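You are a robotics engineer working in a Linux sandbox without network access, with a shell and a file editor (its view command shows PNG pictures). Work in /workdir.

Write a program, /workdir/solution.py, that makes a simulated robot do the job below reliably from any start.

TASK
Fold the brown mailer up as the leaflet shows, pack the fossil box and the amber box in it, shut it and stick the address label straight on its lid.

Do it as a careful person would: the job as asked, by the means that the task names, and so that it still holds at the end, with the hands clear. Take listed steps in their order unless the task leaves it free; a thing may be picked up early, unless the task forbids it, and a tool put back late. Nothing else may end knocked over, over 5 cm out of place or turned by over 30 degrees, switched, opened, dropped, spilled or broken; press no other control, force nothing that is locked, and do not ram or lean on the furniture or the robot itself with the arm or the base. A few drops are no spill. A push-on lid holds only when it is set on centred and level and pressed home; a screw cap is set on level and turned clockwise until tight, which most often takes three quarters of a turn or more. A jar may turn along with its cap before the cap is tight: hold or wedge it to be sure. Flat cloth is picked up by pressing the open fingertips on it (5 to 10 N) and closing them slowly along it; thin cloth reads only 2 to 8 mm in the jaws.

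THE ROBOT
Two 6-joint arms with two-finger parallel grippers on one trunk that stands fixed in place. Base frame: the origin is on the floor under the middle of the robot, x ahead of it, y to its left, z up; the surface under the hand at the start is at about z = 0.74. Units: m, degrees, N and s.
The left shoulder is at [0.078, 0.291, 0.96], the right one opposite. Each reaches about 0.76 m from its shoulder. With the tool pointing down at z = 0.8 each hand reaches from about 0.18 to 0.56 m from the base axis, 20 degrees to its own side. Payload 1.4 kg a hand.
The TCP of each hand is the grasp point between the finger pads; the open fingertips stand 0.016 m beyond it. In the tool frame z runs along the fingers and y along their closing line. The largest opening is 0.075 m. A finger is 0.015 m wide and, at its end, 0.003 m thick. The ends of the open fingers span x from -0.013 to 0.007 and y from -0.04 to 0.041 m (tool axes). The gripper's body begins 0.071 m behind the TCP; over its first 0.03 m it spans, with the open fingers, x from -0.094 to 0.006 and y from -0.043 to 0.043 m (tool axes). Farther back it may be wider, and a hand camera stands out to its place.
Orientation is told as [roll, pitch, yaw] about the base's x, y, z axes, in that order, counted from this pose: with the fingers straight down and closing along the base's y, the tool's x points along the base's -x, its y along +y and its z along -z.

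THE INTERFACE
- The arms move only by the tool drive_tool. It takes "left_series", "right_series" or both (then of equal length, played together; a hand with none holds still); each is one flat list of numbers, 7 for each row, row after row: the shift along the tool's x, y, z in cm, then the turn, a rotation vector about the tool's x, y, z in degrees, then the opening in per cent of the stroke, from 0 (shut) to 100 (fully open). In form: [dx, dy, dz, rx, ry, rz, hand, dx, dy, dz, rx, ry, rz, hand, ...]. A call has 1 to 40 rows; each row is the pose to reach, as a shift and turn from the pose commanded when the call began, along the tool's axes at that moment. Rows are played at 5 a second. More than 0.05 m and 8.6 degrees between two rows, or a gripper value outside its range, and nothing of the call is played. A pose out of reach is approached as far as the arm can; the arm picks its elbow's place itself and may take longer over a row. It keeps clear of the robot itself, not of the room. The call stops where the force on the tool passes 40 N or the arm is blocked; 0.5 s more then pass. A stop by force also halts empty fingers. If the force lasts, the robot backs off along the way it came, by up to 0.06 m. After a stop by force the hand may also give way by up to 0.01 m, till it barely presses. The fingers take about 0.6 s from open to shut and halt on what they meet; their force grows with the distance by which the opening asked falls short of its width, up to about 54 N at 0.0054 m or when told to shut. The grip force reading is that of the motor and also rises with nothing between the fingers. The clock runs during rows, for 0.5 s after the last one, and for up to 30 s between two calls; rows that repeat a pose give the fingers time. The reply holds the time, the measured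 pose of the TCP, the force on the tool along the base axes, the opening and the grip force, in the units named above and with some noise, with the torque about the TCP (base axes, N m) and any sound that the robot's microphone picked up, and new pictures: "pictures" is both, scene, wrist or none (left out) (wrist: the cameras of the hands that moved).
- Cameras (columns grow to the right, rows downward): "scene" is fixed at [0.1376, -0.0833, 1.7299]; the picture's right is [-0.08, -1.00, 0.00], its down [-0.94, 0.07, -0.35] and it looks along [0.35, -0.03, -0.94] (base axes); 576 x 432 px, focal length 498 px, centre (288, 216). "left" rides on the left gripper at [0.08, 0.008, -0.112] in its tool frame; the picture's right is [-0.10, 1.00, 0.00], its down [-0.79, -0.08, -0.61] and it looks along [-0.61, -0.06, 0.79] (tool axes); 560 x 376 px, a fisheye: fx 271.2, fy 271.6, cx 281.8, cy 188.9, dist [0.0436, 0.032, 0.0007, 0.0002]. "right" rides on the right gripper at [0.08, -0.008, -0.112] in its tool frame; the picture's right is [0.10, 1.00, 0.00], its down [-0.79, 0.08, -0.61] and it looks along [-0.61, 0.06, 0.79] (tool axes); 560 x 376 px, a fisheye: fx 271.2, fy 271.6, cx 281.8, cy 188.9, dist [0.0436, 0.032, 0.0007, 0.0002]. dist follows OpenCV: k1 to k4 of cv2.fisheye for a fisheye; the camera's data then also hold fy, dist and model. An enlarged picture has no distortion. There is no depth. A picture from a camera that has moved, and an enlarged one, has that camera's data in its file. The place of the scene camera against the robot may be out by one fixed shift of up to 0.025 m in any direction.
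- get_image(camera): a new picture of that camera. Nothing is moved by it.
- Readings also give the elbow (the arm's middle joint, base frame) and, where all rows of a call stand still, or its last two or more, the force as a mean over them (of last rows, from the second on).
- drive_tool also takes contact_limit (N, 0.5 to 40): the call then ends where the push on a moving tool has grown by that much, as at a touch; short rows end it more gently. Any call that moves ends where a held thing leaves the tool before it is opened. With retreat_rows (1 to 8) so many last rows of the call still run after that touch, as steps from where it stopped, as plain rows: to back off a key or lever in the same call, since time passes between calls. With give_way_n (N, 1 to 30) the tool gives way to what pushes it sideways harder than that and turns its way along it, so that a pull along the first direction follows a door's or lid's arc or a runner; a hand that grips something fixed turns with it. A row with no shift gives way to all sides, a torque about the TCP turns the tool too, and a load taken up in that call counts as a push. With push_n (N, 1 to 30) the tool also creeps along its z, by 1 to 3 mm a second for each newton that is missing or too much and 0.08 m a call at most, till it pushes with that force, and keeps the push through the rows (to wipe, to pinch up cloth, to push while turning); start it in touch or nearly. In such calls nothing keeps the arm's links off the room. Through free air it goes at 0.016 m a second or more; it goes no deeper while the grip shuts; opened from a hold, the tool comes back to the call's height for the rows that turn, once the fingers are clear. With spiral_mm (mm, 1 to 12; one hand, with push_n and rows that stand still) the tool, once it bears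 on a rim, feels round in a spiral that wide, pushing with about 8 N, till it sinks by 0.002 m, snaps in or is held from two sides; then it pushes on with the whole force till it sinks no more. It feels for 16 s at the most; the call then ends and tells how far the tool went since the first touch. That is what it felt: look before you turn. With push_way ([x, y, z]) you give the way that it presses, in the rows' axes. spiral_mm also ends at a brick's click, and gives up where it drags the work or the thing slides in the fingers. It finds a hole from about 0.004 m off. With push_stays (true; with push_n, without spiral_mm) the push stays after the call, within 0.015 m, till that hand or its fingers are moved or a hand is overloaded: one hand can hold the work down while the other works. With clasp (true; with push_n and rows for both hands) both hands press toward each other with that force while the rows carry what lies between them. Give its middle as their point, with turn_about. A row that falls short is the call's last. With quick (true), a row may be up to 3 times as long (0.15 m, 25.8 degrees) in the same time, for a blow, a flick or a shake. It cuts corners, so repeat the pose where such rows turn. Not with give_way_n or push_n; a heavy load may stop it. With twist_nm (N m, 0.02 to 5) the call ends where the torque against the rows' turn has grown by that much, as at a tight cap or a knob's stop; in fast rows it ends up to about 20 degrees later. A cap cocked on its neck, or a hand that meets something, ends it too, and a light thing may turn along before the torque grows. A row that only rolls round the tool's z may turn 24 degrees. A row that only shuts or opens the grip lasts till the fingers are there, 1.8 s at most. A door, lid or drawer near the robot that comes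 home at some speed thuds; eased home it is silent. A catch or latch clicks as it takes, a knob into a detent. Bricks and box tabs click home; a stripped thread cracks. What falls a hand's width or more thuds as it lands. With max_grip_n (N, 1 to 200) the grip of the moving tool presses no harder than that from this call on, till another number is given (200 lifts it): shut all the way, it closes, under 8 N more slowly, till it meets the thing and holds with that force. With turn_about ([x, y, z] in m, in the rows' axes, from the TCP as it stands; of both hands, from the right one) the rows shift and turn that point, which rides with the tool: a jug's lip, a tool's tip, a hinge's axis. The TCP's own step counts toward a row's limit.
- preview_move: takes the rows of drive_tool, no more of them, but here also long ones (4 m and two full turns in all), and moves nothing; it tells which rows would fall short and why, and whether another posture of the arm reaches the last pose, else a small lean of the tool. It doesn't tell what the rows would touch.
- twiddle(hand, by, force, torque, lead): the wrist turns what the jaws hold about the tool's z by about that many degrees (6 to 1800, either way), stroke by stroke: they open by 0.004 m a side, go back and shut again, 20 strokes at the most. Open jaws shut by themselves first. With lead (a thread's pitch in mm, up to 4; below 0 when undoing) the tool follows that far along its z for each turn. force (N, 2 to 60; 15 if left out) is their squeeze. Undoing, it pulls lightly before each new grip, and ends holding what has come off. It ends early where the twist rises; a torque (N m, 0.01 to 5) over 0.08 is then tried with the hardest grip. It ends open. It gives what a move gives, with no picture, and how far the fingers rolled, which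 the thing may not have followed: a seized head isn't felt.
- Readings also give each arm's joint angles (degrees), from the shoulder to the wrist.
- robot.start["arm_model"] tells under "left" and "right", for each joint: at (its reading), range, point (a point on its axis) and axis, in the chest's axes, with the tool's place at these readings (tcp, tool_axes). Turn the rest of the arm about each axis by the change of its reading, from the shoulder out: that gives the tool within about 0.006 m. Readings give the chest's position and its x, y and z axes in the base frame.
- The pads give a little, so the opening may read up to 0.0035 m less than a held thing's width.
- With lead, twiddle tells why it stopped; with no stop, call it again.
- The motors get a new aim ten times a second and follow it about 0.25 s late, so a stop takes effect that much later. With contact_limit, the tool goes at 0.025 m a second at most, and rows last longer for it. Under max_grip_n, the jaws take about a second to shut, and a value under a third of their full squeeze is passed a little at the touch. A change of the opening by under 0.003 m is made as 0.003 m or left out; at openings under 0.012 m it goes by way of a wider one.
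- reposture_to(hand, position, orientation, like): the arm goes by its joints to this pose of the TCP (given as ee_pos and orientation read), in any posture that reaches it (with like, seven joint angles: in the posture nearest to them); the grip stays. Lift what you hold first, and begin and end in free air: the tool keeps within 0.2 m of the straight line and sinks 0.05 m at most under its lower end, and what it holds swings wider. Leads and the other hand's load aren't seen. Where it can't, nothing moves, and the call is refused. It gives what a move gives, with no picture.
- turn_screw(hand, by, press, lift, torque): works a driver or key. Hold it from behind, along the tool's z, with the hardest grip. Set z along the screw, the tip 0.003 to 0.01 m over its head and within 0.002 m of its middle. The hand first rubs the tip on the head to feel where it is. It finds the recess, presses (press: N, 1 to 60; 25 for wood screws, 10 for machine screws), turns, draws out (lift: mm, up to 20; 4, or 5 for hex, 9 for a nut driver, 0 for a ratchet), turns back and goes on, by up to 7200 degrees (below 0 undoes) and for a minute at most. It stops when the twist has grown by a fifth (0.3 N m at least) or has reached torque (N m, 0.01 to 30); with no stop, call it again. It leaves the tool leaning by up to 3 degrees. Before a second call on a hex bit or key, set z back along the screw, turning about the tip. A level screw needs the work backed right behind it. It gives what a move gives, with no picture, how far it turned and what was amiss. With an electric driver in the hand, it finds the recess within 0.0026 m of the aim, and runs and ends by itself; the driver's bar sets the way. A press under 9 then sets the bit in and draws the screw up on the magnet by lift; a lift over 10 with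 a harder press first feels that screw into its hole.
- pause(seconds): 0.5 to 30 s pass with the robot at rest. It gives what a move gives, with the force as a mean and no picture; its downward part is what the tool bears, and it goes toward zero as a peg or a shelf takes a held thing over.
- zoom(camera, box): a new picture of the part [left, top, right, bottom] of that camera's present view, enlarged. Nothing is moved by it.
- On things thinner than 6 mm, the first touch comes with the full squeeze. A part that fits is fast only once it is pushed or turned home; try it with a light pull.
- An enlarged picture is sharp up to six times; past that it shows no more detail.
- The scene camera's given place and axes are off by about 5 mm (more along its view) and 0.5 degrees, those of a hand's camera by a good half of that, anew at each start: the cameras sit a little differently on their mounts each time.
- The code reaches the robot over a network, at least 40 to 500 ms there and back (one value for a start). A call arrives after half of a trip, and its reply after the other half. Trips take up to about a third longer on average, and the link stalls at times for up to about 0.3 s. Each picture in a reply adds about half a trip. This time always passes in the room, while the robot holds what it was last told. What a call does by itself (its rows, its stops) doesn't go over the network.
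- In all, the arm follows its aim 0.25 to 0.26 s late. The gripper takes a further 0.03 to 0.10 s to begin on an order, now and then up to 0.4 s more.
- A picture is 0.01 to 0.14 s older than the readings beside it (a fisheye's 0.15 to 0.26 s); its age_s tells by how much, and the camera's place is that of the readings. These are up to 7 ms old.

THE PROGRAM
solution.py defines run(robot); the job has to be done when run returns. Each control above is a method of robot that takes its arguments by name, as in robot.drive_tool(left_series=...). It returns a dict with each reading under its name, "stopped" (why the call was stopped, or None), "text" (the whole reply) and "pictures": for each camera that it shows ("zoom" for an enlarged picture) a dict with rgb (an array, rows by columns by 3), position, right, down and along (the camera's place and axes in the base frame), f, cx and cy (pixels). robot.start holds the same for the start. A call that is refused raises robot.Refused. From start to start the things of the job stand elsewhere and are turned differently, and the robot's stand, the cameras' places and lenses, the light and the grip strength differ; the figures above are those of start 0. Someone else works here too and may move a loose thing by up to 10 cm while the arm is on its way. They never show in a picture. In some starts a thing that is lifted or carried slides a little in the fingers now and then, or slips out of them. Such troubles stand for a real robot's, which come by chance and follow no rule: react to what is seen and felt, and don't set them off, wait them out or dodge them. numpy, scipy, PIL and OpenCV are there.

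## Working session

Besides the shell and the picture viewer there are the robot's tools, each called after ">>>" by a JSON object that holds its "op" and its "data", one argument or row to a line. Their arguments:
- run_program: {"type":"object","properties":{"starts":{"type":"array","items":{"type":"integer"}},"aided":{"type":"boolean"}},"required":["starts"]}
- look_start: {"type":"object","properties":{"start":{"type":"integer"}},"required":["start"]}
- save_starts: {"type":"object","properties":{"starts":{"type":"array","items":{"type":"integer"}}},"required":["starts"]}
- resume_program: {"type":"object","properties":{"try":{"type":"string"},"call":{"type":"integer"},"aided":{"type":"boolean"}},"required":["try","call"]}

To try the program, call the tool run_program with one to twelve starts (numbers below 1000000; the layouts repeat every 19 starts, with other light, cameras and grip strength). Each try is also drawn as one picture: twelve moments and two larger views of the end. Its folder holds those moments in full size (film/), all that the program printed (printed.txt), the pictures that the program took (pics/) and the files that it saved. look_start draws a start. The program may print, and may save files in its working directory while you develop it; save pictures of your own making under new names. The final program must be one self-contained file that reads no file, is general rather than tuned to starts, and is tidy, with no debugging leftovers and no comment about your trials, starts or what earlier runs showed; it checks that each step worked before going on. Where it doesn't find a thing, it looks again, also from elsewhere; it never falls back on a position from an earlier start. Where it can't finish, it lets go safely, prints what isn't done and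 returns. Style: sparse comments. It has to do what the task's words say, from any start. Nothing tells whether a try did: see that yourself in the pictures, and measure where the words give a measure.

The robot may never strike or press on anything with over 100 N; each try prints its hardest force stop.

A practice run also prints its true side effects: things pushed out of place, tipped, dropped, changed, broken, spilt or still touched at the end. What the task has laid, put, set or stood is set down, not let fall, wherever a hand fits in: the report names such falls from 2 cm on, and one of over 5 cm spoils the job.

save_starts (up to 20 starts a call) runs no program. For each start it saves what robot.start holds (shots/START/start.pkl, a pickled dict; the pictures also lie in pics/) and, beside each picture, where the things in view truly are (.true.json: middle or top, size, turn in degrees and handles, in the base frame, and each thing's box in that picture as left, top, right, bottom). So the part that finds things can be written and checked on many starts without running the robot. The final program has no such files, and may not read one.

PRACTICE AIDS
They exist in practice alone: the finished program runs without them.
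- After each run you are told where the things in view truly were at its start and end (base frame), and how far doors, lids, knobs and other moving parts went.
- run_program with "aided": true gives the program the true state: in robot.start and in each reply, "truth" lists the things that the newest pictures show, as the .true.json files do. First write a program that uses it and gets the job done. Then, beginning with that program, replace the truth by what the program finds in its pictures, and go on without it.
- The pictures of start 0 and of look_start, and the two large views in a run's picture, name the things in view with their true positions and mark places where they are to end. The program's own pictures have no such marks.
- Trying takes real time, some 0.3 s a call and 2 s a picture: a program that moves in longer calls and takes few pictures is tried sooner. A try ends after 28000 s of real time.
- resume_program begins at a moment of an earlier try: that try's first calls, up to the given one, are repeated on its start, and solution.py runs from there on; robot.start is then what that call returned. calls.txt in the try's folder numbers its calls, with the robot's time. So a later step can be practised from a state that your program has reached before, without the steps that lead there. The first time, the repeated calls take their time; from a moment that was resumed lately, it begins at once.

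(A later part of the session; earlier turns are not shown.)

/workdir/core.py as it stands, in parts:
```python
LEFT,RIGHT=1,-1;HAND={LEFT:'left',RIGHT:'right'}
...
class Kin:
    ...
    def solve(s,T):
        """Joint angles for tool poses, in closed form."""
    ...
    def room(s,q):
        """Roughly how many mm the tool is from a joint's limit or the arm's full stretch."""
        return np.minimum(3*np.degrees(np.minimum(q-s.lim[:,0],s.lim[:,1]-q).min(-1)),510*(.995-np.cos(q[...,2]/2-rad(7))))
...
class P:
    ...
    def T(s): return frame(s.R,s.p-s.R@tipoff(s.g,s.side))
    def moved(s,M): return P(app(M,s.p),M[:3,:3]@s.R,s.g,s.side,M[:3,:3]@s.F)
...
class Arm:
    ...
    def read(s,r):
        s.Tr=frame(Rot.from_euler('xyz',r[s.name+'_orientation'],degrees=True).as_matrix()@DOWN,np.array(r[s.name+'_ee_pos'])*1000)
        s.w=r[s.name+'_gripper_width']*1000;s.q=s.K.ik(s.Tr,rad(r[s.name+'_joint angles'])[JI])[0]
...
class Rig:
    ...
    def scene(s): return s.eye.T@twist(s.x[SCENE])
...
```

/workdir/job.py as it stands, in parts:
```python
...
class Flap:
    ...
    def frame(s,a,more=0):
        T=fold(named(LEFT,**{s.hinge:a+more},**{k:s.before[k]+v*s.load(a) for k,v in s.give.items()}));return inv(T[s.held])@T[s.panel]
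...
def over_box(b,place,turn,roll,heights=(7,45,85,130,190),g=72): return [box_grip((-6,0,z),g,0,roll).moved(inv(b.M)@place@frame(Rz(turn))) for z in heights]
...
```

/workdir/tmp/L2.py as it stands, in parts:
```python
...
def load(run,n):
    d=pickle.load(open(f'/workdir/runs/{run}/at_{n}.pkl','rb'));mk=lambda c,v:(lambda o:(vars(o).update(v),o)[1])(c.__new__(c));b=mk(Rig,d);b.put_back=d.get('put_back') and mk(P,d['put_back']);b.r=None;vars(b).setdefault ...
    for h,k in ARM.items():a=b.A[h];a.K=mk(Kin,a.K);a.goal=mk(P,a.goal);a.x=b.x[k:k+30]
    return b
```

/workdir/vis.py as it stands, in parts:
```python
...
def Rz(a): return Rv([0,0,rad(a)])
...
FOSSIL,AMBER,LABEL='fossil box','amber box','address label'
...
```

```bash
cd /workdir && cat dev.py mk.py sum.sh lg.sh tmp/inj2.py tmp/vt.py tmp/L2.py; grep -c INJECT runs/093_*/printed.txt
```

```text
# development harness (not part of the final program)
import pickle,base64,traceback,sys,time
np.set_printoptions(precision=1,suppress=True,linewidth=200)
TRUE_NAMES={'front wall':'front','back wall':'back','lid':'lid','tuck flap':'tuck',**{f'{a} {b}':c+a[0].upper() for a in('left','right') for b,c in(('front ear','earF'),('back ear','earB'),('lid wing','wing'),('outer wall','outer'),('wall top','top'),('inner wall','inner'))}}
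class Dev:log=open('log.txt','w');now={};stage=0;seen={};R=[0,0];pics=();n=0;clock=0;until=None;split=False;ck=None
def LOG(*a):print(*a,file=Dev.log,flush=True)
class Counted:
    def __init__(s,r): s.r_=r;s.start=r.start;s.Refused=r.Refused
    def __getattr__(s,k):
        def f(**a):
            if Dev.n>=Dev.stop:Dev.stop=9999;raise KeyError('stop')
            try:out=getattr(s.r_,k)(**a)
            except s.Refused as e:LOG('   REFUSED',str(e)[:200]);raise
            Dev.n+=1;Dev.clock=out.get('clock',Dev.clock);t=out.get('truth')
            if t and out.get('pictures'):
                Dev.now={x['name']:x for x in(t['things'] if isinstance(t,dict) else t)}
                for name,x in Dev.now.items():
                    if 'centre' in x and 'mailer' not in name and Dev.stage<(9 if name==LABEL else 6):
                        c=np.array(x['centre'])*1000;old=Dev.seen.setdefault(name,c)
                        if norm(c-old)>3:LOG('*',Dev.n,'MOVED',name,(c-old).round());Dev.seen[name]=c
            if 'left_force' in out:Dev.R=[round(norm(out[k+'_force'])) for k in('left','right')]
            ex=[l for l in out['text'].split('\n') if k=='drive_tool' and not l.startswith(('left_','right_','clock','chest','left joints','right joints','truth','stops so far'))]
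            if ex:LOG('   TEXT',str(ex)[:230])
            return out
        return f
def truths():return {TRUE_NAMES[k[13:]]:x['now'] for k,x in Dev.now.items() if k[13:] in TRUE_NAMES and 'now' in x}
def caller():
    f=sys._getframe(2);o=[]
    while f and len(o)<2:
        n=f.f_code.co_name
        if n not in('go','move','swing','go','<lambda>','sight','look','survey','attempt','_attempt','<dictcomp>'):o.append(n)
        f=f.f_back
    return '<'.join(o)
def angles(b,all=True):
    t=truths();return ' '.join(f"{k}={a:.0f}"+(f'({t[k]:.0f})' if k in t else '') for k,a in b.ang.items() if max(abs(a),abs(t.get(k,0)))>3 and(k not in b.fixed or abs(a-t.get(k,a))>3))
_go,_fit,_fm,_ft,_attempt,_best=Rig.go,Rig.fit,fit_mailer,fit_thing,attempt,best_place
def go(s,paths,**k):
    who=caller();pic=any(re.search(p,who) for p in Dev.pics) and not who.startswith('aside')
    if pic and Dev.split and len(paths)==1 and len(listed(*paths.values()))>3 and not sys._getframe(1).f_code.co_name=='swing':
        for w in listed(*paths.values()):go(s,{h:w for h in paths},**k)
        return
    _go(s,paths,**k,**({'pictures':'both'} if pic else{}))
    for h in paths if not who.startswith('aside') else():
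        w=s.now(h);LOG('  ',Dev.n,who,HAND[h][0],w.p.round(),'err',s.tip(h)-w.p,'F',s.force(h),'w',round(s.A[h].w,1),*(['R',*Dev.R] if max(Dev.R)>26 else[]),*([f'{k}={v:.0f}' for k,v in truths().items() if abs(v)>3 and k not in s.fixed] if pic else[]))
def dumped(f):
    def g(cam,C0,y0,S,*name):
        out=f(cam,C0,y0,S,*name);Dev.hits=out[2:];pickle.dump((cam.raw,C0,y0,S,out[0],name[0] if name else truths()),open(f'fit_{Dev.n:03d}.pkl','wb'));return out
    return g
def fit(s,cam,C,J,loose,thing):
    h=LEFT if J[:,9:39].any() else RIGHT if J[:,39:69].any() else 0;old=s.tip(h) if h else 0;share=_fit(s,cam,C,J,loose,thing);m=Dev.now.get(thing or 'brown mailer');k=THING if thing else 0
    est=np.r_[s.x[k:k+2],np.degrees(s.x[k+2])];err=m and est-[*np.array(m['centre'][:2])*1000,m['yaw']+90]
    LOG(' L',Dev.n,HAND.get(h,'scene'),'FAILED'*(not share),'%d/%.2f'%Dev.hits,thing or '',est.round(),'err',err if m else '-',*(['tip',s.tip(h)-old] if h else[]),'' if thing else angles(s));return share
def attempt(b,what,step,done=lambda:True,tries=3):
    def loud():
        save(b)
        try:step()
        except Trouble as t:LOG('* TROUBLE',Dev.n,what,':',t,[f.name for f in traceback.extract_tb(t.__traceback__)][1:-1]);raise
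    def said():
        ok=done();LOG('*',Dev.n,what,'ok' if ok else 'NOT OK',np.r_[b.x[:2],np.degrees(b.x[2])].round(),angles(b));return ok
    return _attempt(b,what,loud,said,tries)
def best_place(b,steps,later=()):
    t=time.time();w,p=_best(b,steps,later);LOG(' plan',getattr(steps[0],'func',steps[0]).__name__,getattr(steps[0],'keywords',''),b.x[:3]*[1,1,57.3],round(w),(p*[1,1,57.3]).round(),comfort(b,steps,np.array([b.x[:3],p])),round(time.time()-t,1));return w,p
Rig.go,Rig.fit,fit_mailer,fit_thing=go,fit,dumped(_fm),dumped(_ft)
def save(b):
    d={n:v for n,v in vars(b).items() if n not in('r','A','eye')};d['put_back']=b.put_back and vars(b.put_back);d['parked']={h:vars(w) for h,w in b.parked.items()};d['A']={h:{n:vars(v) if n in('goal','K') else v for n,v in vars(a).items()} for h,a in b.A.items()}
    d['eye']={n:v for n,v in vars(b.eye).items() if n not in('rgb','feat','raw')};d['at']=Dev.clock,Dev.n;pickle.dump(d,open(f'at_{Dev.n}.pkl','wb'))
def rest(b,first=0,until=None):
    for k in range(first,until or len(STAGES)):Dev.stage=k;save(b);LOG('* STAGE',k,'call',Dev.n,'t',Dev.clock,STAGES[k].__name__);STAGES[k](b)
    save(b)
def restore(robot,d):
    mk=lambda c,v:(lambda o:(vars(o).update(v),o)[1])(c.__new__(c));b=mk(Rig,d);b.put_back=d.get('put_back') and mk(P,d['put_back']);b.parked={h:mk(P,w) for h,w in d['parked'].items()};b.r=robot;b.eye=mk(Cam,d['eye']);b.eye.rgb=np.zeros((432,576,3));b.A={h:mk(Arm,v) for h,v in d['A'].items()}
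    for h,k in ARM.items():a=b.A[h];a.K=mk(Kin,a.K);a.goal=mk(P,a.goal);a.x=b.x[k:k+30]
    return b
def run(robot):
    robot=Counted(robot)
    try:
        clock,ck,code=min(Dev.jobs,key=lambda j:abs(j[0]-robot.start['clock']))
        if ck:b=restore(robot,pickle.loads(base64.b64decode(ck)));Dev.clock,Dev.n=b.at
        else:b=Rig(robot)
        exec(code,{**globals(),'b':b});save(b);LOG('* ALL DONE',Dev.n,Dev.clock)
    except Exception as e:LOG('* END',Dev.n,repr(e)[:200],[(f.name,f.lineno) for f in traceback.extract_tb(e.__traceback__)][-4:])
    robot.get_image(camera='scene');LOG('* truth',' '.join(f'{k}={v:.0f}' for k,v in truths().items() if abs(v)>3))
# mk.py [-p regex] [-s] [-x extra.py] [-n stopcall] 'code' | 'RUN:call:code' ...
import sys,base64,pickle,re
a=sys.argv[1:];pics=[];split=0;extra='';stop=9999;jobs=[]
while a:
    x=a.pop(0)
    if x=='-p':pics.append(a.pop(0))
    elif x=='-s':split=1
    elif x=='-n':stop=int(a.pop(0))
    elif x=='-x':extra=open(a.pop(0)).read()
    elif re.match(r'\d+_\w+:\d+:',x):
        d,n,code=x.split(':',2);d=d.replace('_','_start') if re.fullmatch(r'\d+_\d+',d) else d;raw=open(f'runs/{d}/at_{n}.pkl','rb').read()
        jobs.append((pickle.loads(raw)['at'][0],base64.b64encode(raw).decode(),code));print(d,n)
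    else:jobs.append((0,None,x))
open('solution.py','w').write(''.join(open(f).read() for f in('vis.py','core.py','job.py','dev.py'))+extra+f'\nDev.pics={pics};Dev.split={split};Dev.stop={stop};Dev.jobs={jobs}\n')
compile(open('solution.py').read(),'s','exec')
# sum.sh N [regex]: short summary of the last N runs
for d in $(ls -d runs/* | tail -${1:-1}); do echo "== $d"; grep -E "^\*|TEXT|REFUSED|FAILED${2:+|$2}" $d/log.txt | grep -Ev "click, click|STAGE|(moving|finding) the mailer ok|holding the front wall ok${V:+|$V}" | sed -E 's/the commanded pose is now the measured one//;s/\(the readings are from after the stop\)//;s/  +/ /g;s/\. / /g;s/\.\]/]/g' | cut -c1-${W:-170}; done
# lg.sh RUN FROM TO
awk -v a=$2 -v b=$3 '{n=($1=="L"||$1=="*")?$2:$1} n+0==n{k=n} k>=a&&k<=b' runs/$1/log.txt | cut -c1-${4:-170} | sed 's/  */ /g;s/\. / /g;s/\.\]/]/g'
_sv=Rig.survey
def survey(s,thing=None):
    if thing and int(s.eye.T[0,3])%3==0:LOG('* INJECT no scene view of',thing);return 0
    return _sv(s,thing)
Rig.survey=survey
import sys,pickle,glob
sys.path.insert(0,'/workdir')
from vis import *
np.set_printoptions(precision=1,suppress=True,linewidth=200)
run=sorted(glob.glob('runs/'+sys.argv[1]+'*'))[-1];sc=float(sys.argv[2]);ims=[]
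for n in sys.argv[3:]:
    raw,C0,y0,S,y,name=pickle.load(open(f'{run}/fit_{int(n):03d}.pkl','rb'));c=Cam(raw);y,H,*k=fit_thing(c,C0,y0,S,name);print(n,y,k,np.sqrt(np.diag(S)),np.sqrt(np.diag(inv(H+inv(S)))))
    im=cv2.resize(c.rgb[:,:,::-1],None,fx=sc,fy=sc)
    for yy,col in((y0,(0,0,255)),(y,(0,255,0))):
        for u in Block(c,C0,yy,name).uv:cv2.circle(im,tuple(np.round((u+.5)*sc-.5).astype(int)),1,col,-1)
    ims.append(cv2.copyMakeBorder(im,0,int(432*sc)+1-im.shape[0],0,0,0))
cv2.imwrite('tmp/a.png',np.hstack(ims))
import pickle,glob,sys
exec(''.join(open('/workdir/'+f).read() for f in('vis.py','core.py','job.py')))
np.set_printoptions(precision=1,suppress=True,linewidth=200)
def load(run,n):
    d=pickle.load(open(f'/workdir/runs/{run}/at_{n}.pkl','rb'));mk=lambda c,v:(lambda o:(vars(o).update(v),o)[1])(c.__new__(c));b=mk(Rig,d);b.put_back=d.get('put_back') and mk(P,d['put_back']);b.r=None;vars(b).setdefault('reserved',[]);vars(b).setdefault('places',{});b.eye=mk(Cam,d['eye']);b.A={h:mk(Arm,v) for h,v in d['A'].items()}
    for h,k in ARM.items():a=b.A[h];a.K=mk(Kin,a.K);a.goal=mk(P,a.goal);a.x=b.x[k:k+30]
    return b
runs/093_start200/printed.txt:0
runs/093_start209/printed.txt:0
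runs/093_start210/printed.txt:0
runs/093_start211/printed.txt:0
runs/093_start214/printed.txt:0
runs/093_start215/printed.txt:0
runs/093_start218/printed.txt:0
runs/093_start22/printed.txt:0
runs/093_start221/printed.txt:0
runs/093_start225/printed.txt:0
runs/093_start226/printed.txt:0
runs/093_start227/printed.txt:0
```

```bash
cd /workdir && grep -c INJECT runs/093_*/log.txt; cat runs/093_start211/log.txt | cut -c1-170 | sed 's/  */ /g' | head -70
```

```text
runs/093_start200/log.txt:9
runs/093_start209/log.txt:6
runs/093_start210/log.txt:0
runs/093_start211/log.txt:6
runs/093_start214/log.txt:0
runs/093_start215/log.txt:0
runs/093_start218/log.txt:0
runs/093_start22/log.txt:0
runs/093_start221/log.txt:0
runs/093_start225/log.txt:6
runs/093_start226/log.txt:0
runs/093_start227/log.txt:8
* STAGE 0 call 0 t 0 survey_table
 L 3 scene 231/0.90 [371. 60. -25.] err [-1. 3.5 0.1] 
 4 look_round<loud l [-38. 135. 110.] err [-0.7 -0.7 -1.3] F [0. 0.1 0.6] w 75.0
 4 look_round<loud r [ 34. -136. 110.] err [-0.1 -0.5 -1.7] F [-0. -0. 0.8] w 75.0
 L 6 left 127/0.65 [376. 54. -25.] err [ 3.6 -2.9 0.1] tip [-2.4 3.9 5.6] 
 L 8 right 137/0.80 [375. 54. -25.] err [ 2.9 -2.7 0.1] tip [ 4.8 -5.2 2.7] 
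 9 look_round<loud l [ 17. 160. 70.] err [ 0.4 0.7 -0.3] F [-0.1 -0.1 0.1] w 75.0
 9 look_round<loud r [ 95. -130. 70.] err [-0.4 -0.3 -0.3] F [0. 0. 0.1] w 75.0
 L 10 left 118/0.67 [375. 55. -25.] err [ 3.5 -2.4 0.1] tip [-0.3 -1.8 -0.7] 
 L 11 right 139/0.89 [375. 55. -25.] err [ 3. -1.7 0.1] tip [-1.1 1. 0.8] 
* INJECT no scene view of fossil box
 14 from_above<find l [-126. 211. 260.] err [-0.7 -0.1 0.9] F [ 0.3 0.1 -0.6] w 75.0
 L 16 left 25/0.64 fossil box [443. 337. 81.] err [ 1.7 0.8 89.8] tip [-0.7 -0.6 -1.3] 
* INJECT no scene view of amber box
 19 from_above<find l [-125. 211. 260.] err [-1.3 0. 1.9] F [ 0.5 0.1 -1.3] w 75.0
 L 21 left FAILED 4/0.14 amber box [381. 355. -90.] err [ 35. 4. -81.] tip [0. 0. 0.] 
 22 from_above<find l [-43. 249. 260.] err [ 0.1 -0.7 1.7] F [ 0.1 0.2 -0.7] w 75.0
 24 from_above<find l [-27. -13. 260.] err [-0.7 -0.4 -0.9] F [0. 0.1 0.3] w 75.0
 L 26 left FAILED 14/0.64 amber box [348. 361. 75.] err [ 2. 10. 84.] tip [0. 0. 0.] 
* TROUBLE 27 finding the mailer : the amber box is not to be seen ['<lambda>', 'look_round']
 L 28 scene 234/0.91 [375. 56. -25.] err [ 2.5 -0.9 0.1] 
 L 30 scene 229/0.89 [375. 55. -25.] err [ 2.8 -1.5 0.1] 
 31 look_round<loud l [-36. 135. 110.] err [-0.4 -0.4 -1.3] F [-0. 0. 0.6] w 75.0
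 31 look_round<loud r [ 36. -136. 110.] err [-1.2 0.2 0.4] F [ 0.2 -0. -0.2] w 75.0
 L 33 left 142/0.69 [374. 55. -25.] err [ 2.1 -2. 0.1] tip [1.3 0.9 0.3] 
 L 35 right 142/0.82 [374. 55. -25.] err [ 1.9 -1.5 0.1] tip [ 0.7 -1.4 0.3] 
 36 look_round<loud l [ 20. 160. 70.] err [-0.4 -0.4 1.4] F [ 0.2 -0.1 -0.6] w 75.0
 36 look_round<loud r [ 97. -130. 70.] err [ 0.5 -0.9 0.9] F [-0. 0.5 -0.8] w 75.0
 L 37 left 115/0.67 [374. 56. -25.] err [ 2. -1.2 0.1] tip [-0.1 -0.8 0.1] 
 L 38 right 138/0.87 [374. 56. -25.] err [ 2.1 -0.9 0.1] tip [-0.5 0.3 0.7] 
* INJECT no scene view of fossil box
 41 from_above<find l [-125. 211. 260.] err [0. 0.4 2.4] F [ 0.3 0.1 -1.3] w 75.0
 L 43 left 24/0.62 fossil box [442. 337. 81.] err [ 1.4 0.8 89.7] tip [-0.4 -0.3 -0.6] 
* INJECT no scene view of amber box
 46 from_above<find l [-124. 211. 260.] err [0.3 1.2 3.1] F [ 0.4 -0.1 -1.7] w 75.0
 L 48 left FAILED 5/0.18 amber box [384. 358. -90.] err [ 38. 7. -81.] tip [0. 0. 0.] 
 49 from_above<find l [-43. 249. 260.] err [ 1.1 -0.5 2. ] F [-0. 0.2 -0.7] w 75.0
 51 from_above<find l [-27. -13. 260.] err [-0.1 -0.7 0.3] F [ 0.1 0.1 -0.1] w 75.0
 L 53 left FAILED 14/0.70 amber box [348. 361. 75.] err [ 2. 10. 84.] tip [0. 0. 0.] 
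* TROUBLE 54 finding the mailer : the amber box is not to be seen ['<lambda>', 'look_round']
 L 55 scene 231/0.90 [374. 56. -25.] err [ 1.9 -0.5 0.1] 
 L 57 scene 233/0.91 [374. 56. -25.] err [ 2. -1. 0.1] 
 58 look_round<loud l [-37. 134. 110.] err [-0.5 -0.7 -1.3] F [-0. 0.1 0.7] w 75.0
 58 look_round<loud r [ 35. -137. 110.] err [-0.3 0.2 -2. ] F [ 0. -0.1 1. ] w 75.0
 L 60 left 129/0.64 [374. 55. -25.] err [ 2.1 -1.5 0.1] tip [0.3 0.4 0.6] 
 L 62 right 143/0.83 [374. 56. -25.] err [ 1.7 -1.2 0.1] tip [ 0.9 -1.1 -0.3] 
 63 look_round<loud l [ 18. 159. 70.] err [1.4 0.4 0.3] F [-0.2 -0. 0. ] w 75.0
 63 look_round<loud r [ 95. -131. 70.] err [-0.7 -0.2 -0.1] F [ 0.1 0. -0. ] w 75.0
 L 64 left 115/0.66 [374. 56. -25.] err [ 1.9 -1. 0.1] tip [ 0.3 -0.8 0.6] 
 L 65 right 138/0.88 [374. 56. -25.] err [ 2. -0.7 0.1] tip [-0.1 0.5 0.8] 
* INJECT no scene view of fossil box
 68 from_above<find l [-124. 211. 260.] err [-1. 0.4 3.4] F [ 0.7 0.1 -2.1] w 74.5
 L 70 left 25/0.62 fossil box [437. 338. 81.] err [-4. 1.7 89.5] tip [0.4 0.1 0.5] 
* INJECT no scene view of amber box
 73 from_above<find l [-125. 211. 260.] err [-0.3 -0.7 3.8] F [ 0.6 0.4 -2.3] w 74.6
 L 75 left FAILED 7/0.25 amber box [381. 355. -90.] err [ 35. 4. -81.] tip [0. 0. 0.] 
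 76 from_above<find l [-43. 249. 260.] err [-0.2 -0.3 3.8] F [ 0.4 0.2 -1.6] w 74.6
 78 from_above<find l [-27. -13. 260.] err [ 1.1 -0. 1.8] F [-0. -0. -0.7] w 74.6
 L 80 left FAILED 13/0.65 amber box [348. 361. 75.] err [ 2. 10. 84.] tip [0. 0. 0.] 
* TROUBLE 81 finding the mailer : the amber box is not to be seen ['<lambda>', 'look_round']
 L 82 scene 230/0.90 [374. 56. -25.] err [ 2. -0.6 0.1] 
* END 82 Unfinished('finding the mailer') [('rest', 1065), ('survey_table', 958), ('attempt', 1057), ('attempt', 624)]
* truth 
```

```bash
cd /workdir && python3 tmp/vt.py 093_start211 1.2 16 21 26
```

```text
16 [-2.8  1.9  2.  -1.7  2.1 -1.5 -0.1] [np.int64(25), np.float64(0.6410256410256411)] [22.3  7.7  8.7  6.1 17.8 11.9  0.5] [10.6  5.9  7.2  3.4  6.7  4.5  0.2]
21 [-0.2 -0.2 -0.2  0.1 -1.4  0.1 -0. ] [np.int64(4), np.float64(0.13793103448275862)] [16.8  7.7  9.2  5.8 17.8 11.9  0.5] [15.   6.6  8.1  3.8 17.3 11.1  0.5]
26 [-3.2  5.1  7.9 -0.2  4.8 -3.7  0. ] [np.int64(14), np.float64(0.6363636363636364)] [13.2 18.  27.   5.8 17.9 12.3  0.5] [ 9.9 11.7 17.2  4.4 10.3  6.9  0.5]
```

View /workdir/tmp/a.png

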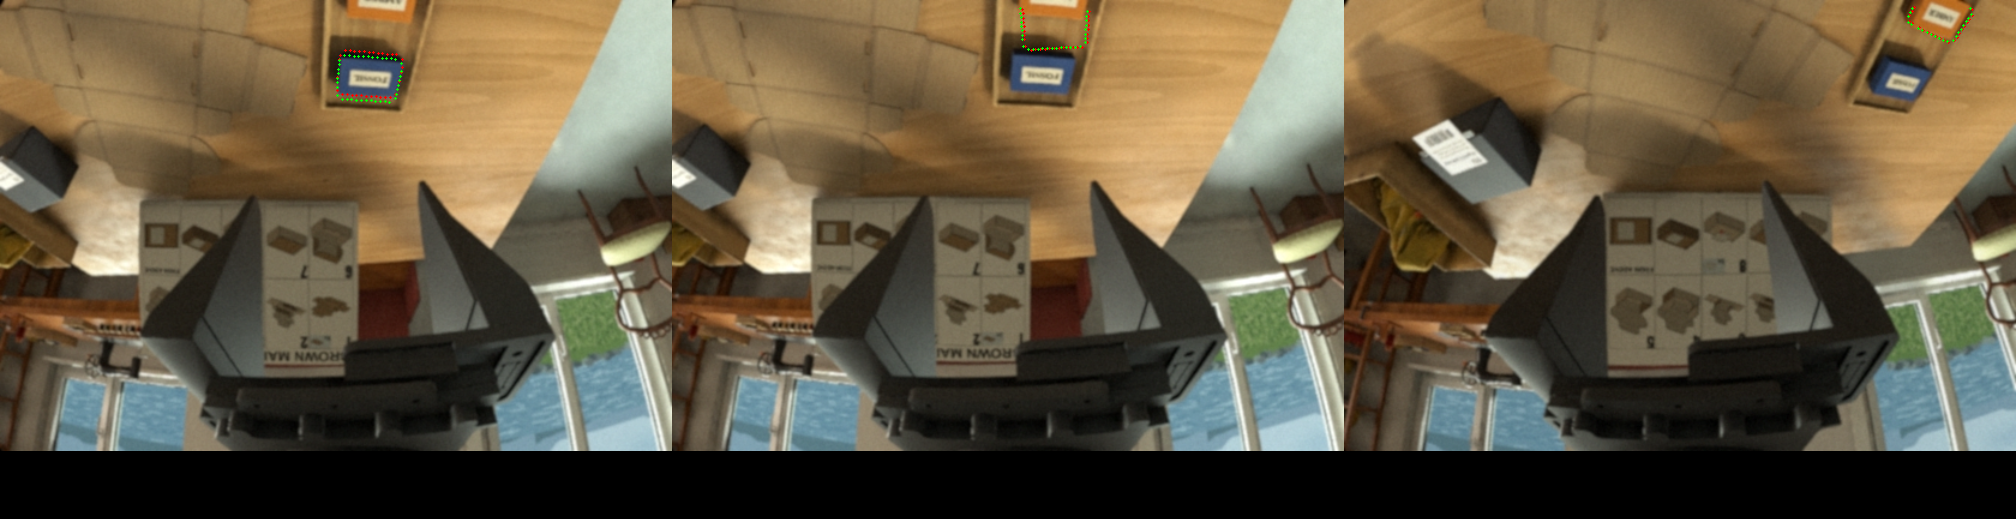

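```bash
cd /workdir && grep -n "STAGE" runs/093_start221/log.txt runs/093_start227/log.txt runs/093_start22/log.txt runs/093_start210/log.txt runs/093_start200/log.txt | grep -E "STAGE (6|9)"; awk '/STAGE 6/{f=1} f' runs/093_start221/log.txt | cut -c1-150 | sed 's/  */ /g' | head -42
```

```text
runs/093_start221/log.txt:378:* STAGE 6 call 347 t 990.7 pack_boxes
runs/093_start227/log.txt:335:* STAGE 6 call 322 t 907.2 pack_boxes
runs/093_start22/log.txt:319:* STAGE 6 call 314 t 905.6 pack_boxes
runs/093_start22/log.txt:443:* STAGE 9 call 441 t 1298.2 label_lid
runs/093_start210/log.txt:402:* STAGE 6 call 369 t 1055.5 pack_boxes
runs/093_start210/log.txt:518:* STAGE 9 call 487 t 1432.7 label_lid
runs/093_start200/log.txt:358:* STAGE 6 call 337 t 1019.0 pack_boxes
runs/093_start200/log.txt:487:* STAGE 9 call 473 t 1445.0 label_lid
* STAGE 6 call 347 t 990.7 pack_boxes
 348 let_go<make_way r [-62. -48. 39.] err [4.6 2.6 3.6] F [-0.3 0.3 -1.2] w 35.9
 349 let_go<make_way r [-62. -78. 106.] err [ 2.2 -0.5 -0.4] F [-0.4 -0. 0.5] w 35.9
 L 351 scene 184/0.54 [405. -2. -5.] err [10.8 -3.3 -0. ] 
 L 353 scene 72/0.69 fossil box [571. 295. 78.] err [ 9.1 -2. 89.8] 
 354 take_box<step l [139. 305. 85.] err [-0.2 -1.8 2.8] F [ 0.5 0.5 -1.1] w 71.6
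 L 355 left 74/0.99 fossil box [573. 296. 78.] err [10.7 -0.6 89.8] tip [-1.1 -1.5 -1.6] 
 356 take_box<step l [141. 306. 45.] err [ 0.2 1.5 -0. ] F [-0.1 -0.3 0.1] w 71.6
 L 357 left 83/0.99 fossil box [573. 296. 78.] err [11.4 -0.6 89.8] tip [-0.1 0.3 0.6] 
 358 take_box<step l [141. 306. 12.] err [-0.5 1.4 5.9] F [ 1.1 0.2 -2.2] w 71.6
 359 take_box<step l [141. 306. 12.] err [-0.7 2.9 4.3] F [ 0.8 -0.2 -1.6] w 50.4
 360 take_box<step l [141. 306. 30.] err [-2.8 2.6 -5.6] F [-0.5 -0.7 1.8] w 50.4
 361 take_box<step l [141. 306. 195.] err [-2. 2.5 -5.4] F [-0.2 -0.6 1.4] w 50.4
 362 put_box<step l [-45. 170. 185.] err [-0.3 -0.2 -2.4] F [-0.6 0.2 1.3] w 50.4
 363 put_box<step l [-20. -28. 90.] err [-1. 3.4 -3.4] F [-0.3 -0.2 1. ] w 50.4
 L 364 left 234/0.59 [402. -1. -5.] err [ 8.2 -1.6 0. ] tip [ 2.2 -0.3 -1.8] 
 365 put_box<step l [ -3. -28. 14.] err [-1.1 -1.8 4.4] F [ 1.2 -0.2 -2.3] w 50.4
 366 put_box<step l [ -3. -28. 9.] err [-1. -1.8 1.5] F [ 0.6 0.1 -2.8] w 49.1
 367 put_box<step l [ -3. -28. 9.] err [-0.9 -1.5 1.4] F [ 0.5 0. -1.7] w 55.1
 368 put_box<step l [-25. -20. 90.] err [ 1.5 -2.3 0.2] F [-0.4 0.4 0.5] w 55.1
 L 369 left FAILED 15/0.21 fossil box [403. -29. -5.] err [ 14.8 -3.7 -267. ] tip [0. 0. 0.] 
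 370 put_box<step l [-45. 170. 185.] err [ 3.2 -2.2 3.2] F [-0. 0.3 -0.8] w 55.1
 373 from_above<find l [-78. 295. 260.] err [-0.3 0.6 4.5] F [ 0.8 -0. -2.6] w 75.0
 375 from_above<find l [ 12. 303. 260.] err [0.8 0.1 4.1] F [ 0.3 0. -1.6] w 75.0
 377 from_above<find l [-30. -3. 260.] err [1. 1.2 1.2] F [-0.1 -0.2 -0.4] w 75.0
* TROUBLE 379 packing the fossil box : the fossil box is not to be seen ['step']
 L 380 scene 208/0.62 [404. -1. -5.] err [ 9.7 -1.1 0.4] 
 382 from_above<find l [-78. 296. 260.] err [-0.8 2.1 5.2] F [ 1. -0.4 -3.1] w 75.0
 384 from_above<find l [ 12. 303. 260.] err [-0.8 -0.5 4.7] F [ 0.6 0.2 -2. ] w 75.0
 386 from_above<find l [-30. -2. 260.] err [-0.4 -2.6 3.9] F [ 0.3 0.3 -1.3] w 75.0
* TROUBLE 388 packing the fossil box : the fossil box is not to be seen ['step']
 L 389 scene 208/0.61 [405. -1. -5.] err [10.6 -1.3 0.4] 
 391 from_above<find l [-79. 296. 260.] err [ 0.1 -0.2 4.8] F [ 0.7 0.1 -2.7] w 75.0
 393 from_above<find l [ 11. 303. 260.] err [1.1 0. 4.2] F [ 0.3 0. -1.6] w 75.0
 395 from_above<find l [-30. -2. 260.] err [ 1.9 -1. 4.3] F [-0.1 0. -1.3] w 75.0
* TROUBLE 397 packing the fossil box : the fossil box is not to be seen ['step']
 L 398 scene 196/0.58 [404. -1. -5.] err [10.5 -1.1 0.3] 
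 400 from_above<find l [-79. 296. 260.] err [ 1.8 -2.1 4.7] F [ 0.4 0.5 -2.4] w 74.5
 L 402 left FAILED 6/0.17 fossil box [399. -20. -5.] err [ 11. 5. -267.] tip [0. 0. 0.] 
 403 from_above<find l [ 11. 303. 260.] err [ 1.9 -2.5 2.8] F [-0. 0.5 -0.9] w 74.5
 405 from_above<find l [-30. -2. 260.] err [ 1.3 -0.4 1.7] F [-0.1 -0. -0.5] w 74.5
* TROUBLE 407 packing the fossil box : the fossil box is not to be seen ['step']
```

```bash
cd /workdir && python3 tmp/vt.py 093_start221 1.2 357 369 402; ls runs/093_start221/pics | tail -50 | tr '\n' ' '
```

```text
357 [-0.9 -0.7  0.8  0.4  0.   0.2 -0.1] [np.int64(83), np.float64(0.9880952380952381)] [5.4 5.5 5.9 5.3 5.3 5.4 0.5] [1.7 1.5 3.4 1.9 1.9 2.3 0.3]
369 [ 6.2 -1.5 -0.8  0.7 -6.3  2.9 -0. ] [np.int64(15), np.float64(0.21428571428571427)] [18.   5.9  8.   5.4 19.3  9.1  0.5] [6.2 4.2 7.2 3.8 6.2 5.1 0.5]
402 [-2.8  0.3 -1.4 -0.8 -1.5 -2.1 -0. ] [np.int64(6), np.float64(0.17142857142857143)] [21.1 16.6 28.1  5.7 17.9 11.7  0.5] [16.8 13.6 22.5  5.4 13.7  8.9  0.5]
427_left.json 427_left.png 429_zoom.json 429_zoom.png 430_scene.json 430_scene.png 432_left.json 432_left.png 434_left.json 434_left.png 436_left.json 436_left.png 438_zoom.json 438_zoom.png 439_scene.json 439_scene.png 441_left.json 441_left.png 443_left.json 443_left.png 445_left.json 445_left.png 447_zoom.json 447_zoom.png 448_scene.json 448_scene.png 450_left.json 450_left.png 451_left.json 451_left.png 453_left.json 453_left.png 455_left.json 455_left.png 457_zoom.json 457_zoom.png 458_scene.json 458_scene.png 460_left.json 460_left.png 461_left.json 461_left.png 463_left.json 463_left.png 465_left.json 465_left.png 467_zoom.json 467_zoom.png 468_scene.json 468_scene.png 
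```

View /workdir/tmp/a.png

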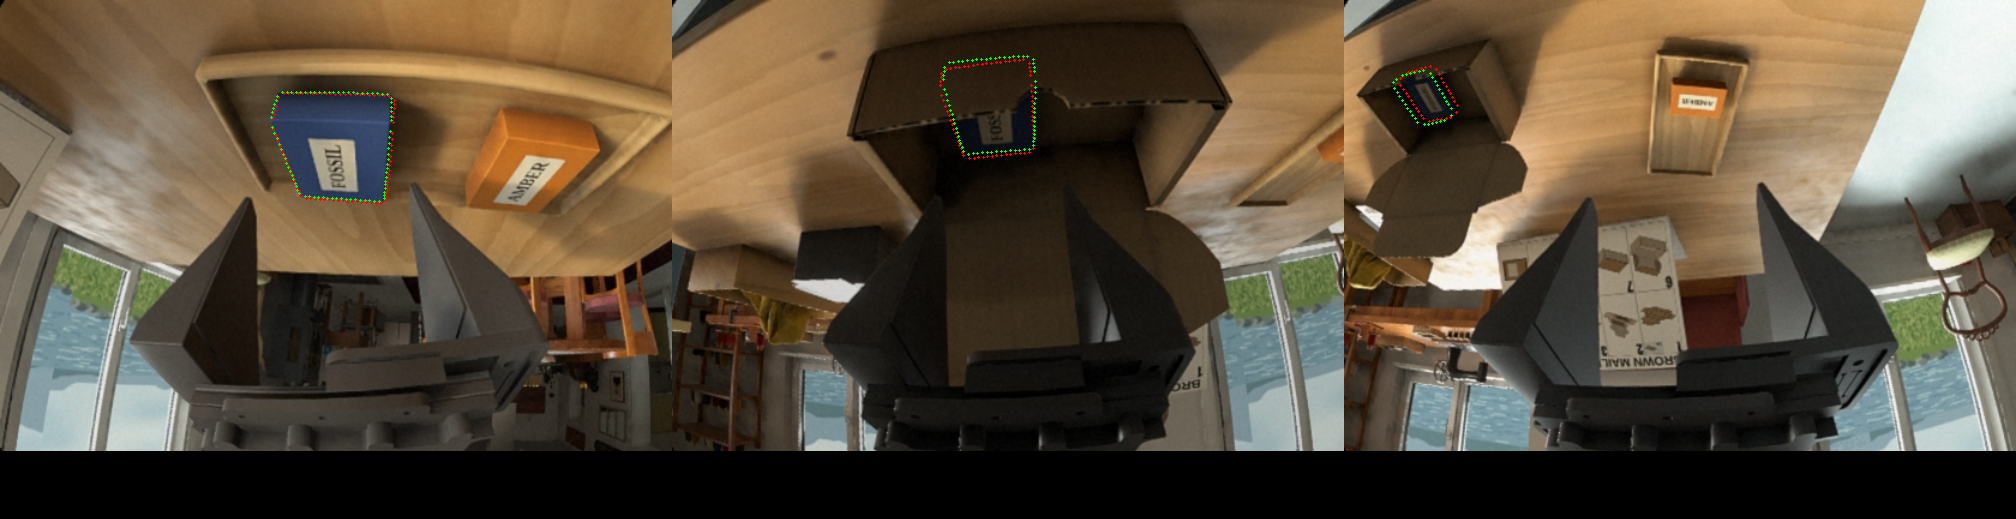

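```bash
cd /workdir && bash lg.sh 093_start227 10 24 150; echo ...; bash lg.sh 093_start227 322 372 150
```

```text
 L 10 left 140/0.75 [455 -19 10] err [-7.8 -1.3 -0.7] tip [-0.4 -3.6 2.2] 
 L 11 right 133/0.68 [454 -21 10] err [-8.9 -3.1 -0.8] tip [-0.8 3.5 2 ] 
* INJECT no scene view of fossil box
 14 from_above<find l [-45 335 260] err [-0.2 -0 2.1] F [ 0.4 -0.1 -1.2] w 75.0
 L 16 left 27/1.00 fossil box [622 301 -70] err [ -3.4 -3.3 -88.5] tip [-0.2 0.1 -0.1] 
* INJECT no scene view of amber box
 19 from_above<find l [-45 334 260] err [-0.5 0.1 2.5] F [ 0.5 -0.1 -1.5] w 74.8
 L 21 left 21/0.70 amber box [531 273 -74] err [ -3.3 -1.7 -91.6] tip [0 0.2 0.1] 
* INJECT no scene view of address label
 24 from_above<find r [-152 -256 260] err [ 0.1 -0.3 2.5] F [ 0.4 -0 -1.4] w 75.0
...
 L 322 scene 143/0.55 [405 65 13] err [-10.5 -1.9 0.2] wingR=-4
* STAGE 6 call 322 t 907.2 pack_boxes
 323 let_go<make_way l [-64 44 39] err [ 0 1 -0.2] F [ 0 -0.4 -0.4] w 36.3
 324 let_go<make_way l [-64 74 106] err [-0.1 0.6 0.9] F [ 0.2 -0.6 -1 ] w 36.3
 L 326 scene 221/0.53 [405 65 12] err [-9.5 -1.4 -0.9] wingR=-4
* INJECT no scene view of fossil box
 328 from_above<find l [ -4 242 260] err [-0.9 0.7 1 ] F [ 0.3 -0.2 -0.7] w 75.0
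 L 330 left 26/0.96 fossil box [616 301 -71] err [ -9.2 -3 -88.6] tip [-0.2 0 -0.1] 
 332 take_box<step l [256 193 85] err [ 0.4 -0.9 3.7] F [ 0.6 -0.1 -1.1] w 72.4
 L 333 left 59/0.78 fossil box [616 300 -73] err [ -8.8 -4.3 -91.1] tip [0.6 1.4 0.5] 
 334 take_box<step l [256 191 45] err [-1.2 -2.2 -0.8] F [-0 0.4 0.2] w 72.4
 L 335 left 62/0.78 fossil box [617 299 -73] err [ -8.2 -4.9 -91.1] tip [0.6 0.6 0.6] 
 336 take_box<step l [256 190 12] err [-0.5 -0.6 9.1] F [ 2.4 -0.8 -3.7] w 72.4
 337 take_box<step l [256 190 12] err [ 8.5 -5 10.4] F [-0.3 0.5 -1.3] w 12.3
* TROUBLE 337 packing the fossil box : the fingers hold 12.3 mm ['step', 'take_box']
 L 339 scene 225/0.53 [405 65 12] err [-9.3 -1.5 -0.9] wingR=-4
* INJECT no scene view of fossil box
 341 from_above<find l [ -4 242 260] err [-0 -0.3 4.4] F [ 0.7 -0.1 -2.5] w 75.0
 L 343 left 15/0.58 fossil box [641 304 -76] err [-11.8 -2.5 -91.2] tip [-0.9 0.1 -0.8] 
 345 take_box<step l [281 191 85] err [-0.6 -2 0.1] F [ 0.1 0.3 -0 ] w 71.9
 L 346 left 57/0.75 fossil box [643 303 -76] err [ -9.8 -3.8 -91.1] tip [ 0 1.2 -0.3] 
 347 take_box<step l [283 189 45] err [-0.1 -0.6 0.9] F [ 0.2 0 -0.3] w 71.9
 L 348 left 59/0.75 fossil box [644 303 -76] err [ -9.1 -4.3 -91.1] tip [0.7 0.5 1 ] 
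 349 take_box<step l [284 188 12] err [ 0.7 -0.7 9.4] F [ 1.9 -0.6 -3 ] w 71.9
 350 take_box<step l [284 188 12] err [10.3 -5.9 12.8] F [-0.5 0.6 -1.3] w 0.0
* TROUBLE 350 packing the fossil box : the fingers hold 0.0 mm ['step', 'take_box']
 L 352 scene 226/0.53 [405 65 12] err [-9.1 -0.9 -0.8] wingR=-4
* INJECT no scene view of fossil box
 354 from_above<find l [ -4 241 260] err [ 1.1 -0.9 0.8] F [-0.1 0.2 -0.3] w 74.6
 L 356 left FAILED 12/0.50 fossil box [675 310 -75] err [-14 -3 -91] tip [0 0 0] 
 357 from_above<find l [ 84 222 260] err [ 2.2 -1.5 0.4] F [-0.3 0.3 0.1] w 74.6
 L 359 left 19/0.63 fossil box [675 307 -72] err [-13.6 -5.5 -87.9] tip [-0 -0.1 0.1] 
* TROUBLE 360 packing the fossil box : [574 303 842] is out of reach for the left arm ['step', 'take_box', 'swing', 'go']
 L 361 scene 216/0.51 [405 65 12] err [-9.1 -1.1 -0.8] wingR=-3
* INJECT no scene view of fossil box
 363 from_above<find l [ -4 241 260] err [ 2.7 -0.8 1.9] F [-0.2 0.1 -0.6] w 74.6
 L 365 left FAILED 11/0.46 fossil box [675 310 -75] err [-14 -3 -91] tip [0 0 0] 
 366 from_above<find l [ 84 222 260] err [ 1.6 -1.8 0.3] F [-0.2 0.3 0.1] w 74.6
 L 368 left 17/0.61 fossil box [677 310 -75] err [-11.9 -2.9 -91.2] tip [-0.7 0.1 -0.7] 
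* TROUBLE 369 packing the fossil box : [577 305 841] is out of reach for the left arm ['step', 'take_box', 'swing', 'go']
 L 370 scene 222/0.52 [405 65 12] err [-9.2 -0.9 -0.8] wingR=-3
* INJECT no scene view of fossil box
 372 from_above<find l [ -4 241 260] err [ 2 -1.3 2.3] F [-0 0.2 -0.9] w 74.8
```

```bash
cd /workdir && python3 tmp/vt.py 093_start227 1.2 335 343 348; grep -n "^ *33[3-7]\b" runs/093_start227/calls.txt | cut -c1-200
```

```text
335 [ 0.5  0.6  3.1  1.1 -1.2 -0.1 -0.3] [np.int64(62), np.float64(0.7848101265822784)] [5.5 5.4 5.9 5.2 5.4 5.3 0.5] [2.3 2.8 3.6 3.6 2.4 2.9 0.3]
343 [ 9.5  0.3  0.7 -1.5 -3.5  2.8 -0.3] [np.int64(15), np.float64(0.5769230769230769)] [41.6  6.8  7.8  5.5 17.8 11.8  0.5] [28.3  5.9  7.4  2.4 11.4  7.6  0.2]
348 [-0.  -0.5  3.1  0.4 -0.6 -0.5 -0.3] [np.int64(59), np.float64(0.7468354430379747)] [5.6 5.5 6.  5.3 5.5 5.4 0.5] [2.4 3.  3.9 3.7 2.5 2.9 0.3]
333:333 937.6 s get_image
334:334 939.2 s drive_tool
335:335 939.2 s get_image
336:336 941.0 s drive_tool
337:337 955.8 s drive_tool
```

View /workdir/tmp/a.png

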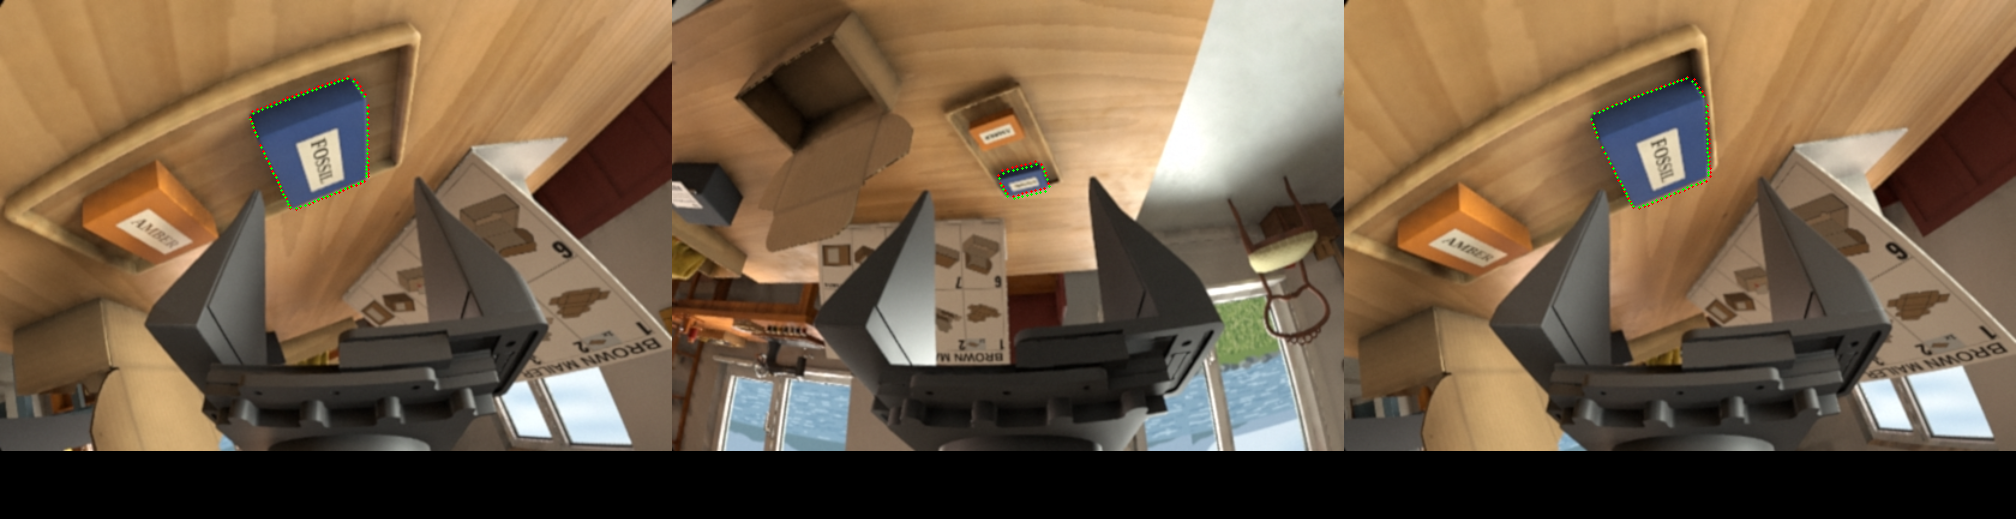

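```bash
cd /workdir && cat tmp/bx.py; cat > tmp/bx2.py <<'E'
exec(open('tmp/L2.py').read())
import json
b=load('093_start227',322)
for n in range(19):
    t=json.load(open(glob.glob(f'shots/{n}/pics/*scene.true.json')[0]));t={x['name']:x for x in (t['things'] if isinstance(t,dict) else t)}
    for th in(FOSSIL,AMBER):
        c=np.array(t[th]['centre'])*1000
        if c[0]<520:continue
        pl=frame(Rz(t[th]['yaw']+90),[*c[:2],745]);out=[]
        for roll in(0,5,10,15):
            out.append(round(max(b.A[LEFT].K.room(b.A[LEFT].K.solve(np.array([w.moved(b.M).T() for w in over_box(b,pl,turn,s*roll,(7,45,85))]))).min() for turn in(0,180) for s in(1,-1))))
        print(n,th,c.round(),t[th]['yaw'],out)
E
python3 tmp/bx2.py
```

```text
exec(open('tmp/L2.py').read())
import os,json,time,re
runs={}
for d in sorted(glob.glob('runs/08[79]*')+glob.glob('runs/090*')):
    m=re.search(r'STAGE 1 call (\d+)',open(d+'/log.txt').read())
    if m and os.path.exists(f'{d}/at_{m[1]}.pkl'):runs[int(d.split('start')[-1])%19]=d[5:],int(m[1])
for lay in sorted(runs):
    try:b=load(*runs[lay])
    except Exception as e:print(lay,e);continue
    t=json.load(open(f'shots/{lay}/pics/000_scene.true.json'));t={x['name']:x for x in(t['things'] if isinstance(t,dict) else t)}
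    b.places={n:frame(Rz(t[n]['yaw']+90),[*np.array(t[n]['centre'][:2])*1000,745]) for n in(FOSSIL,AMBER)};b.x[:3]=410,0,0
    for h in HAND:b.fix(h,outer=89.6,top=82,inner=98,earF=90,earB=90,front=89.5,back=89.5)
    b.holding={};hows=[best_grip(b,n) for n in b.places];es=[round(ease(b,LEFT,over_box(b,b.places[n],*how),b.obstacles[1:])) for n,how in zip(b.places,hows)]
    b.reserved=[app(b.M@w.T(),HULL) for n in b.places for w in over_box(b,b.places[n],*best_grip(b,n))]
    steps=[partial(put_box,Y=Y) for Y in(-28,31)];t0=time.time();here=comfort_here(b,steps);w,p=best_place(b,steps)
    print(lay,hows,es,'here',round(here),'best',round(w),(p*[1,1,57.3]).round(),round(comfort(b,steps,p[None])[0]),round(time.time()-t0,1))
    for n,how,e in zip(b.places,hows,es):
        if e<10:
            for w in over_box(b,b.places[n],*how):
                T=w.moved(b.M).T();K=b.A[1].K;q=K.solve(T);print('    ',T[:3,3].round(),'room',K.room(q).round(),np.degrees(q).round(),'gap',[round(float(gap(app(T,HULL),[k]))) for k in TRUNK[:2]])
0 fossil box [532. 252. 753.] -103.0 [136, 139, 142, 144]
1 amber box [525. 379. 753.] 109.0 [139, 142, 146, 149]
3 amber box [568. 308. 753.] 103.0 [103, 108, 112, 117]
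9 fossil box [604. 326. 753.] -169.0 [-3, 3, 24, 46]
9 amber box [586. 420. 753.] -169.0 [-12, -3, 18, 39]
12 fossil box [562. 297. 753.] -102.0 [109, 114, 118, 122]
18 fossil box [625. 304. 753.] -72.0 [47, 53, 60, 66]
18 amber box [534. 275. 753.] -72.0 [130, 138, 146, 154]
```

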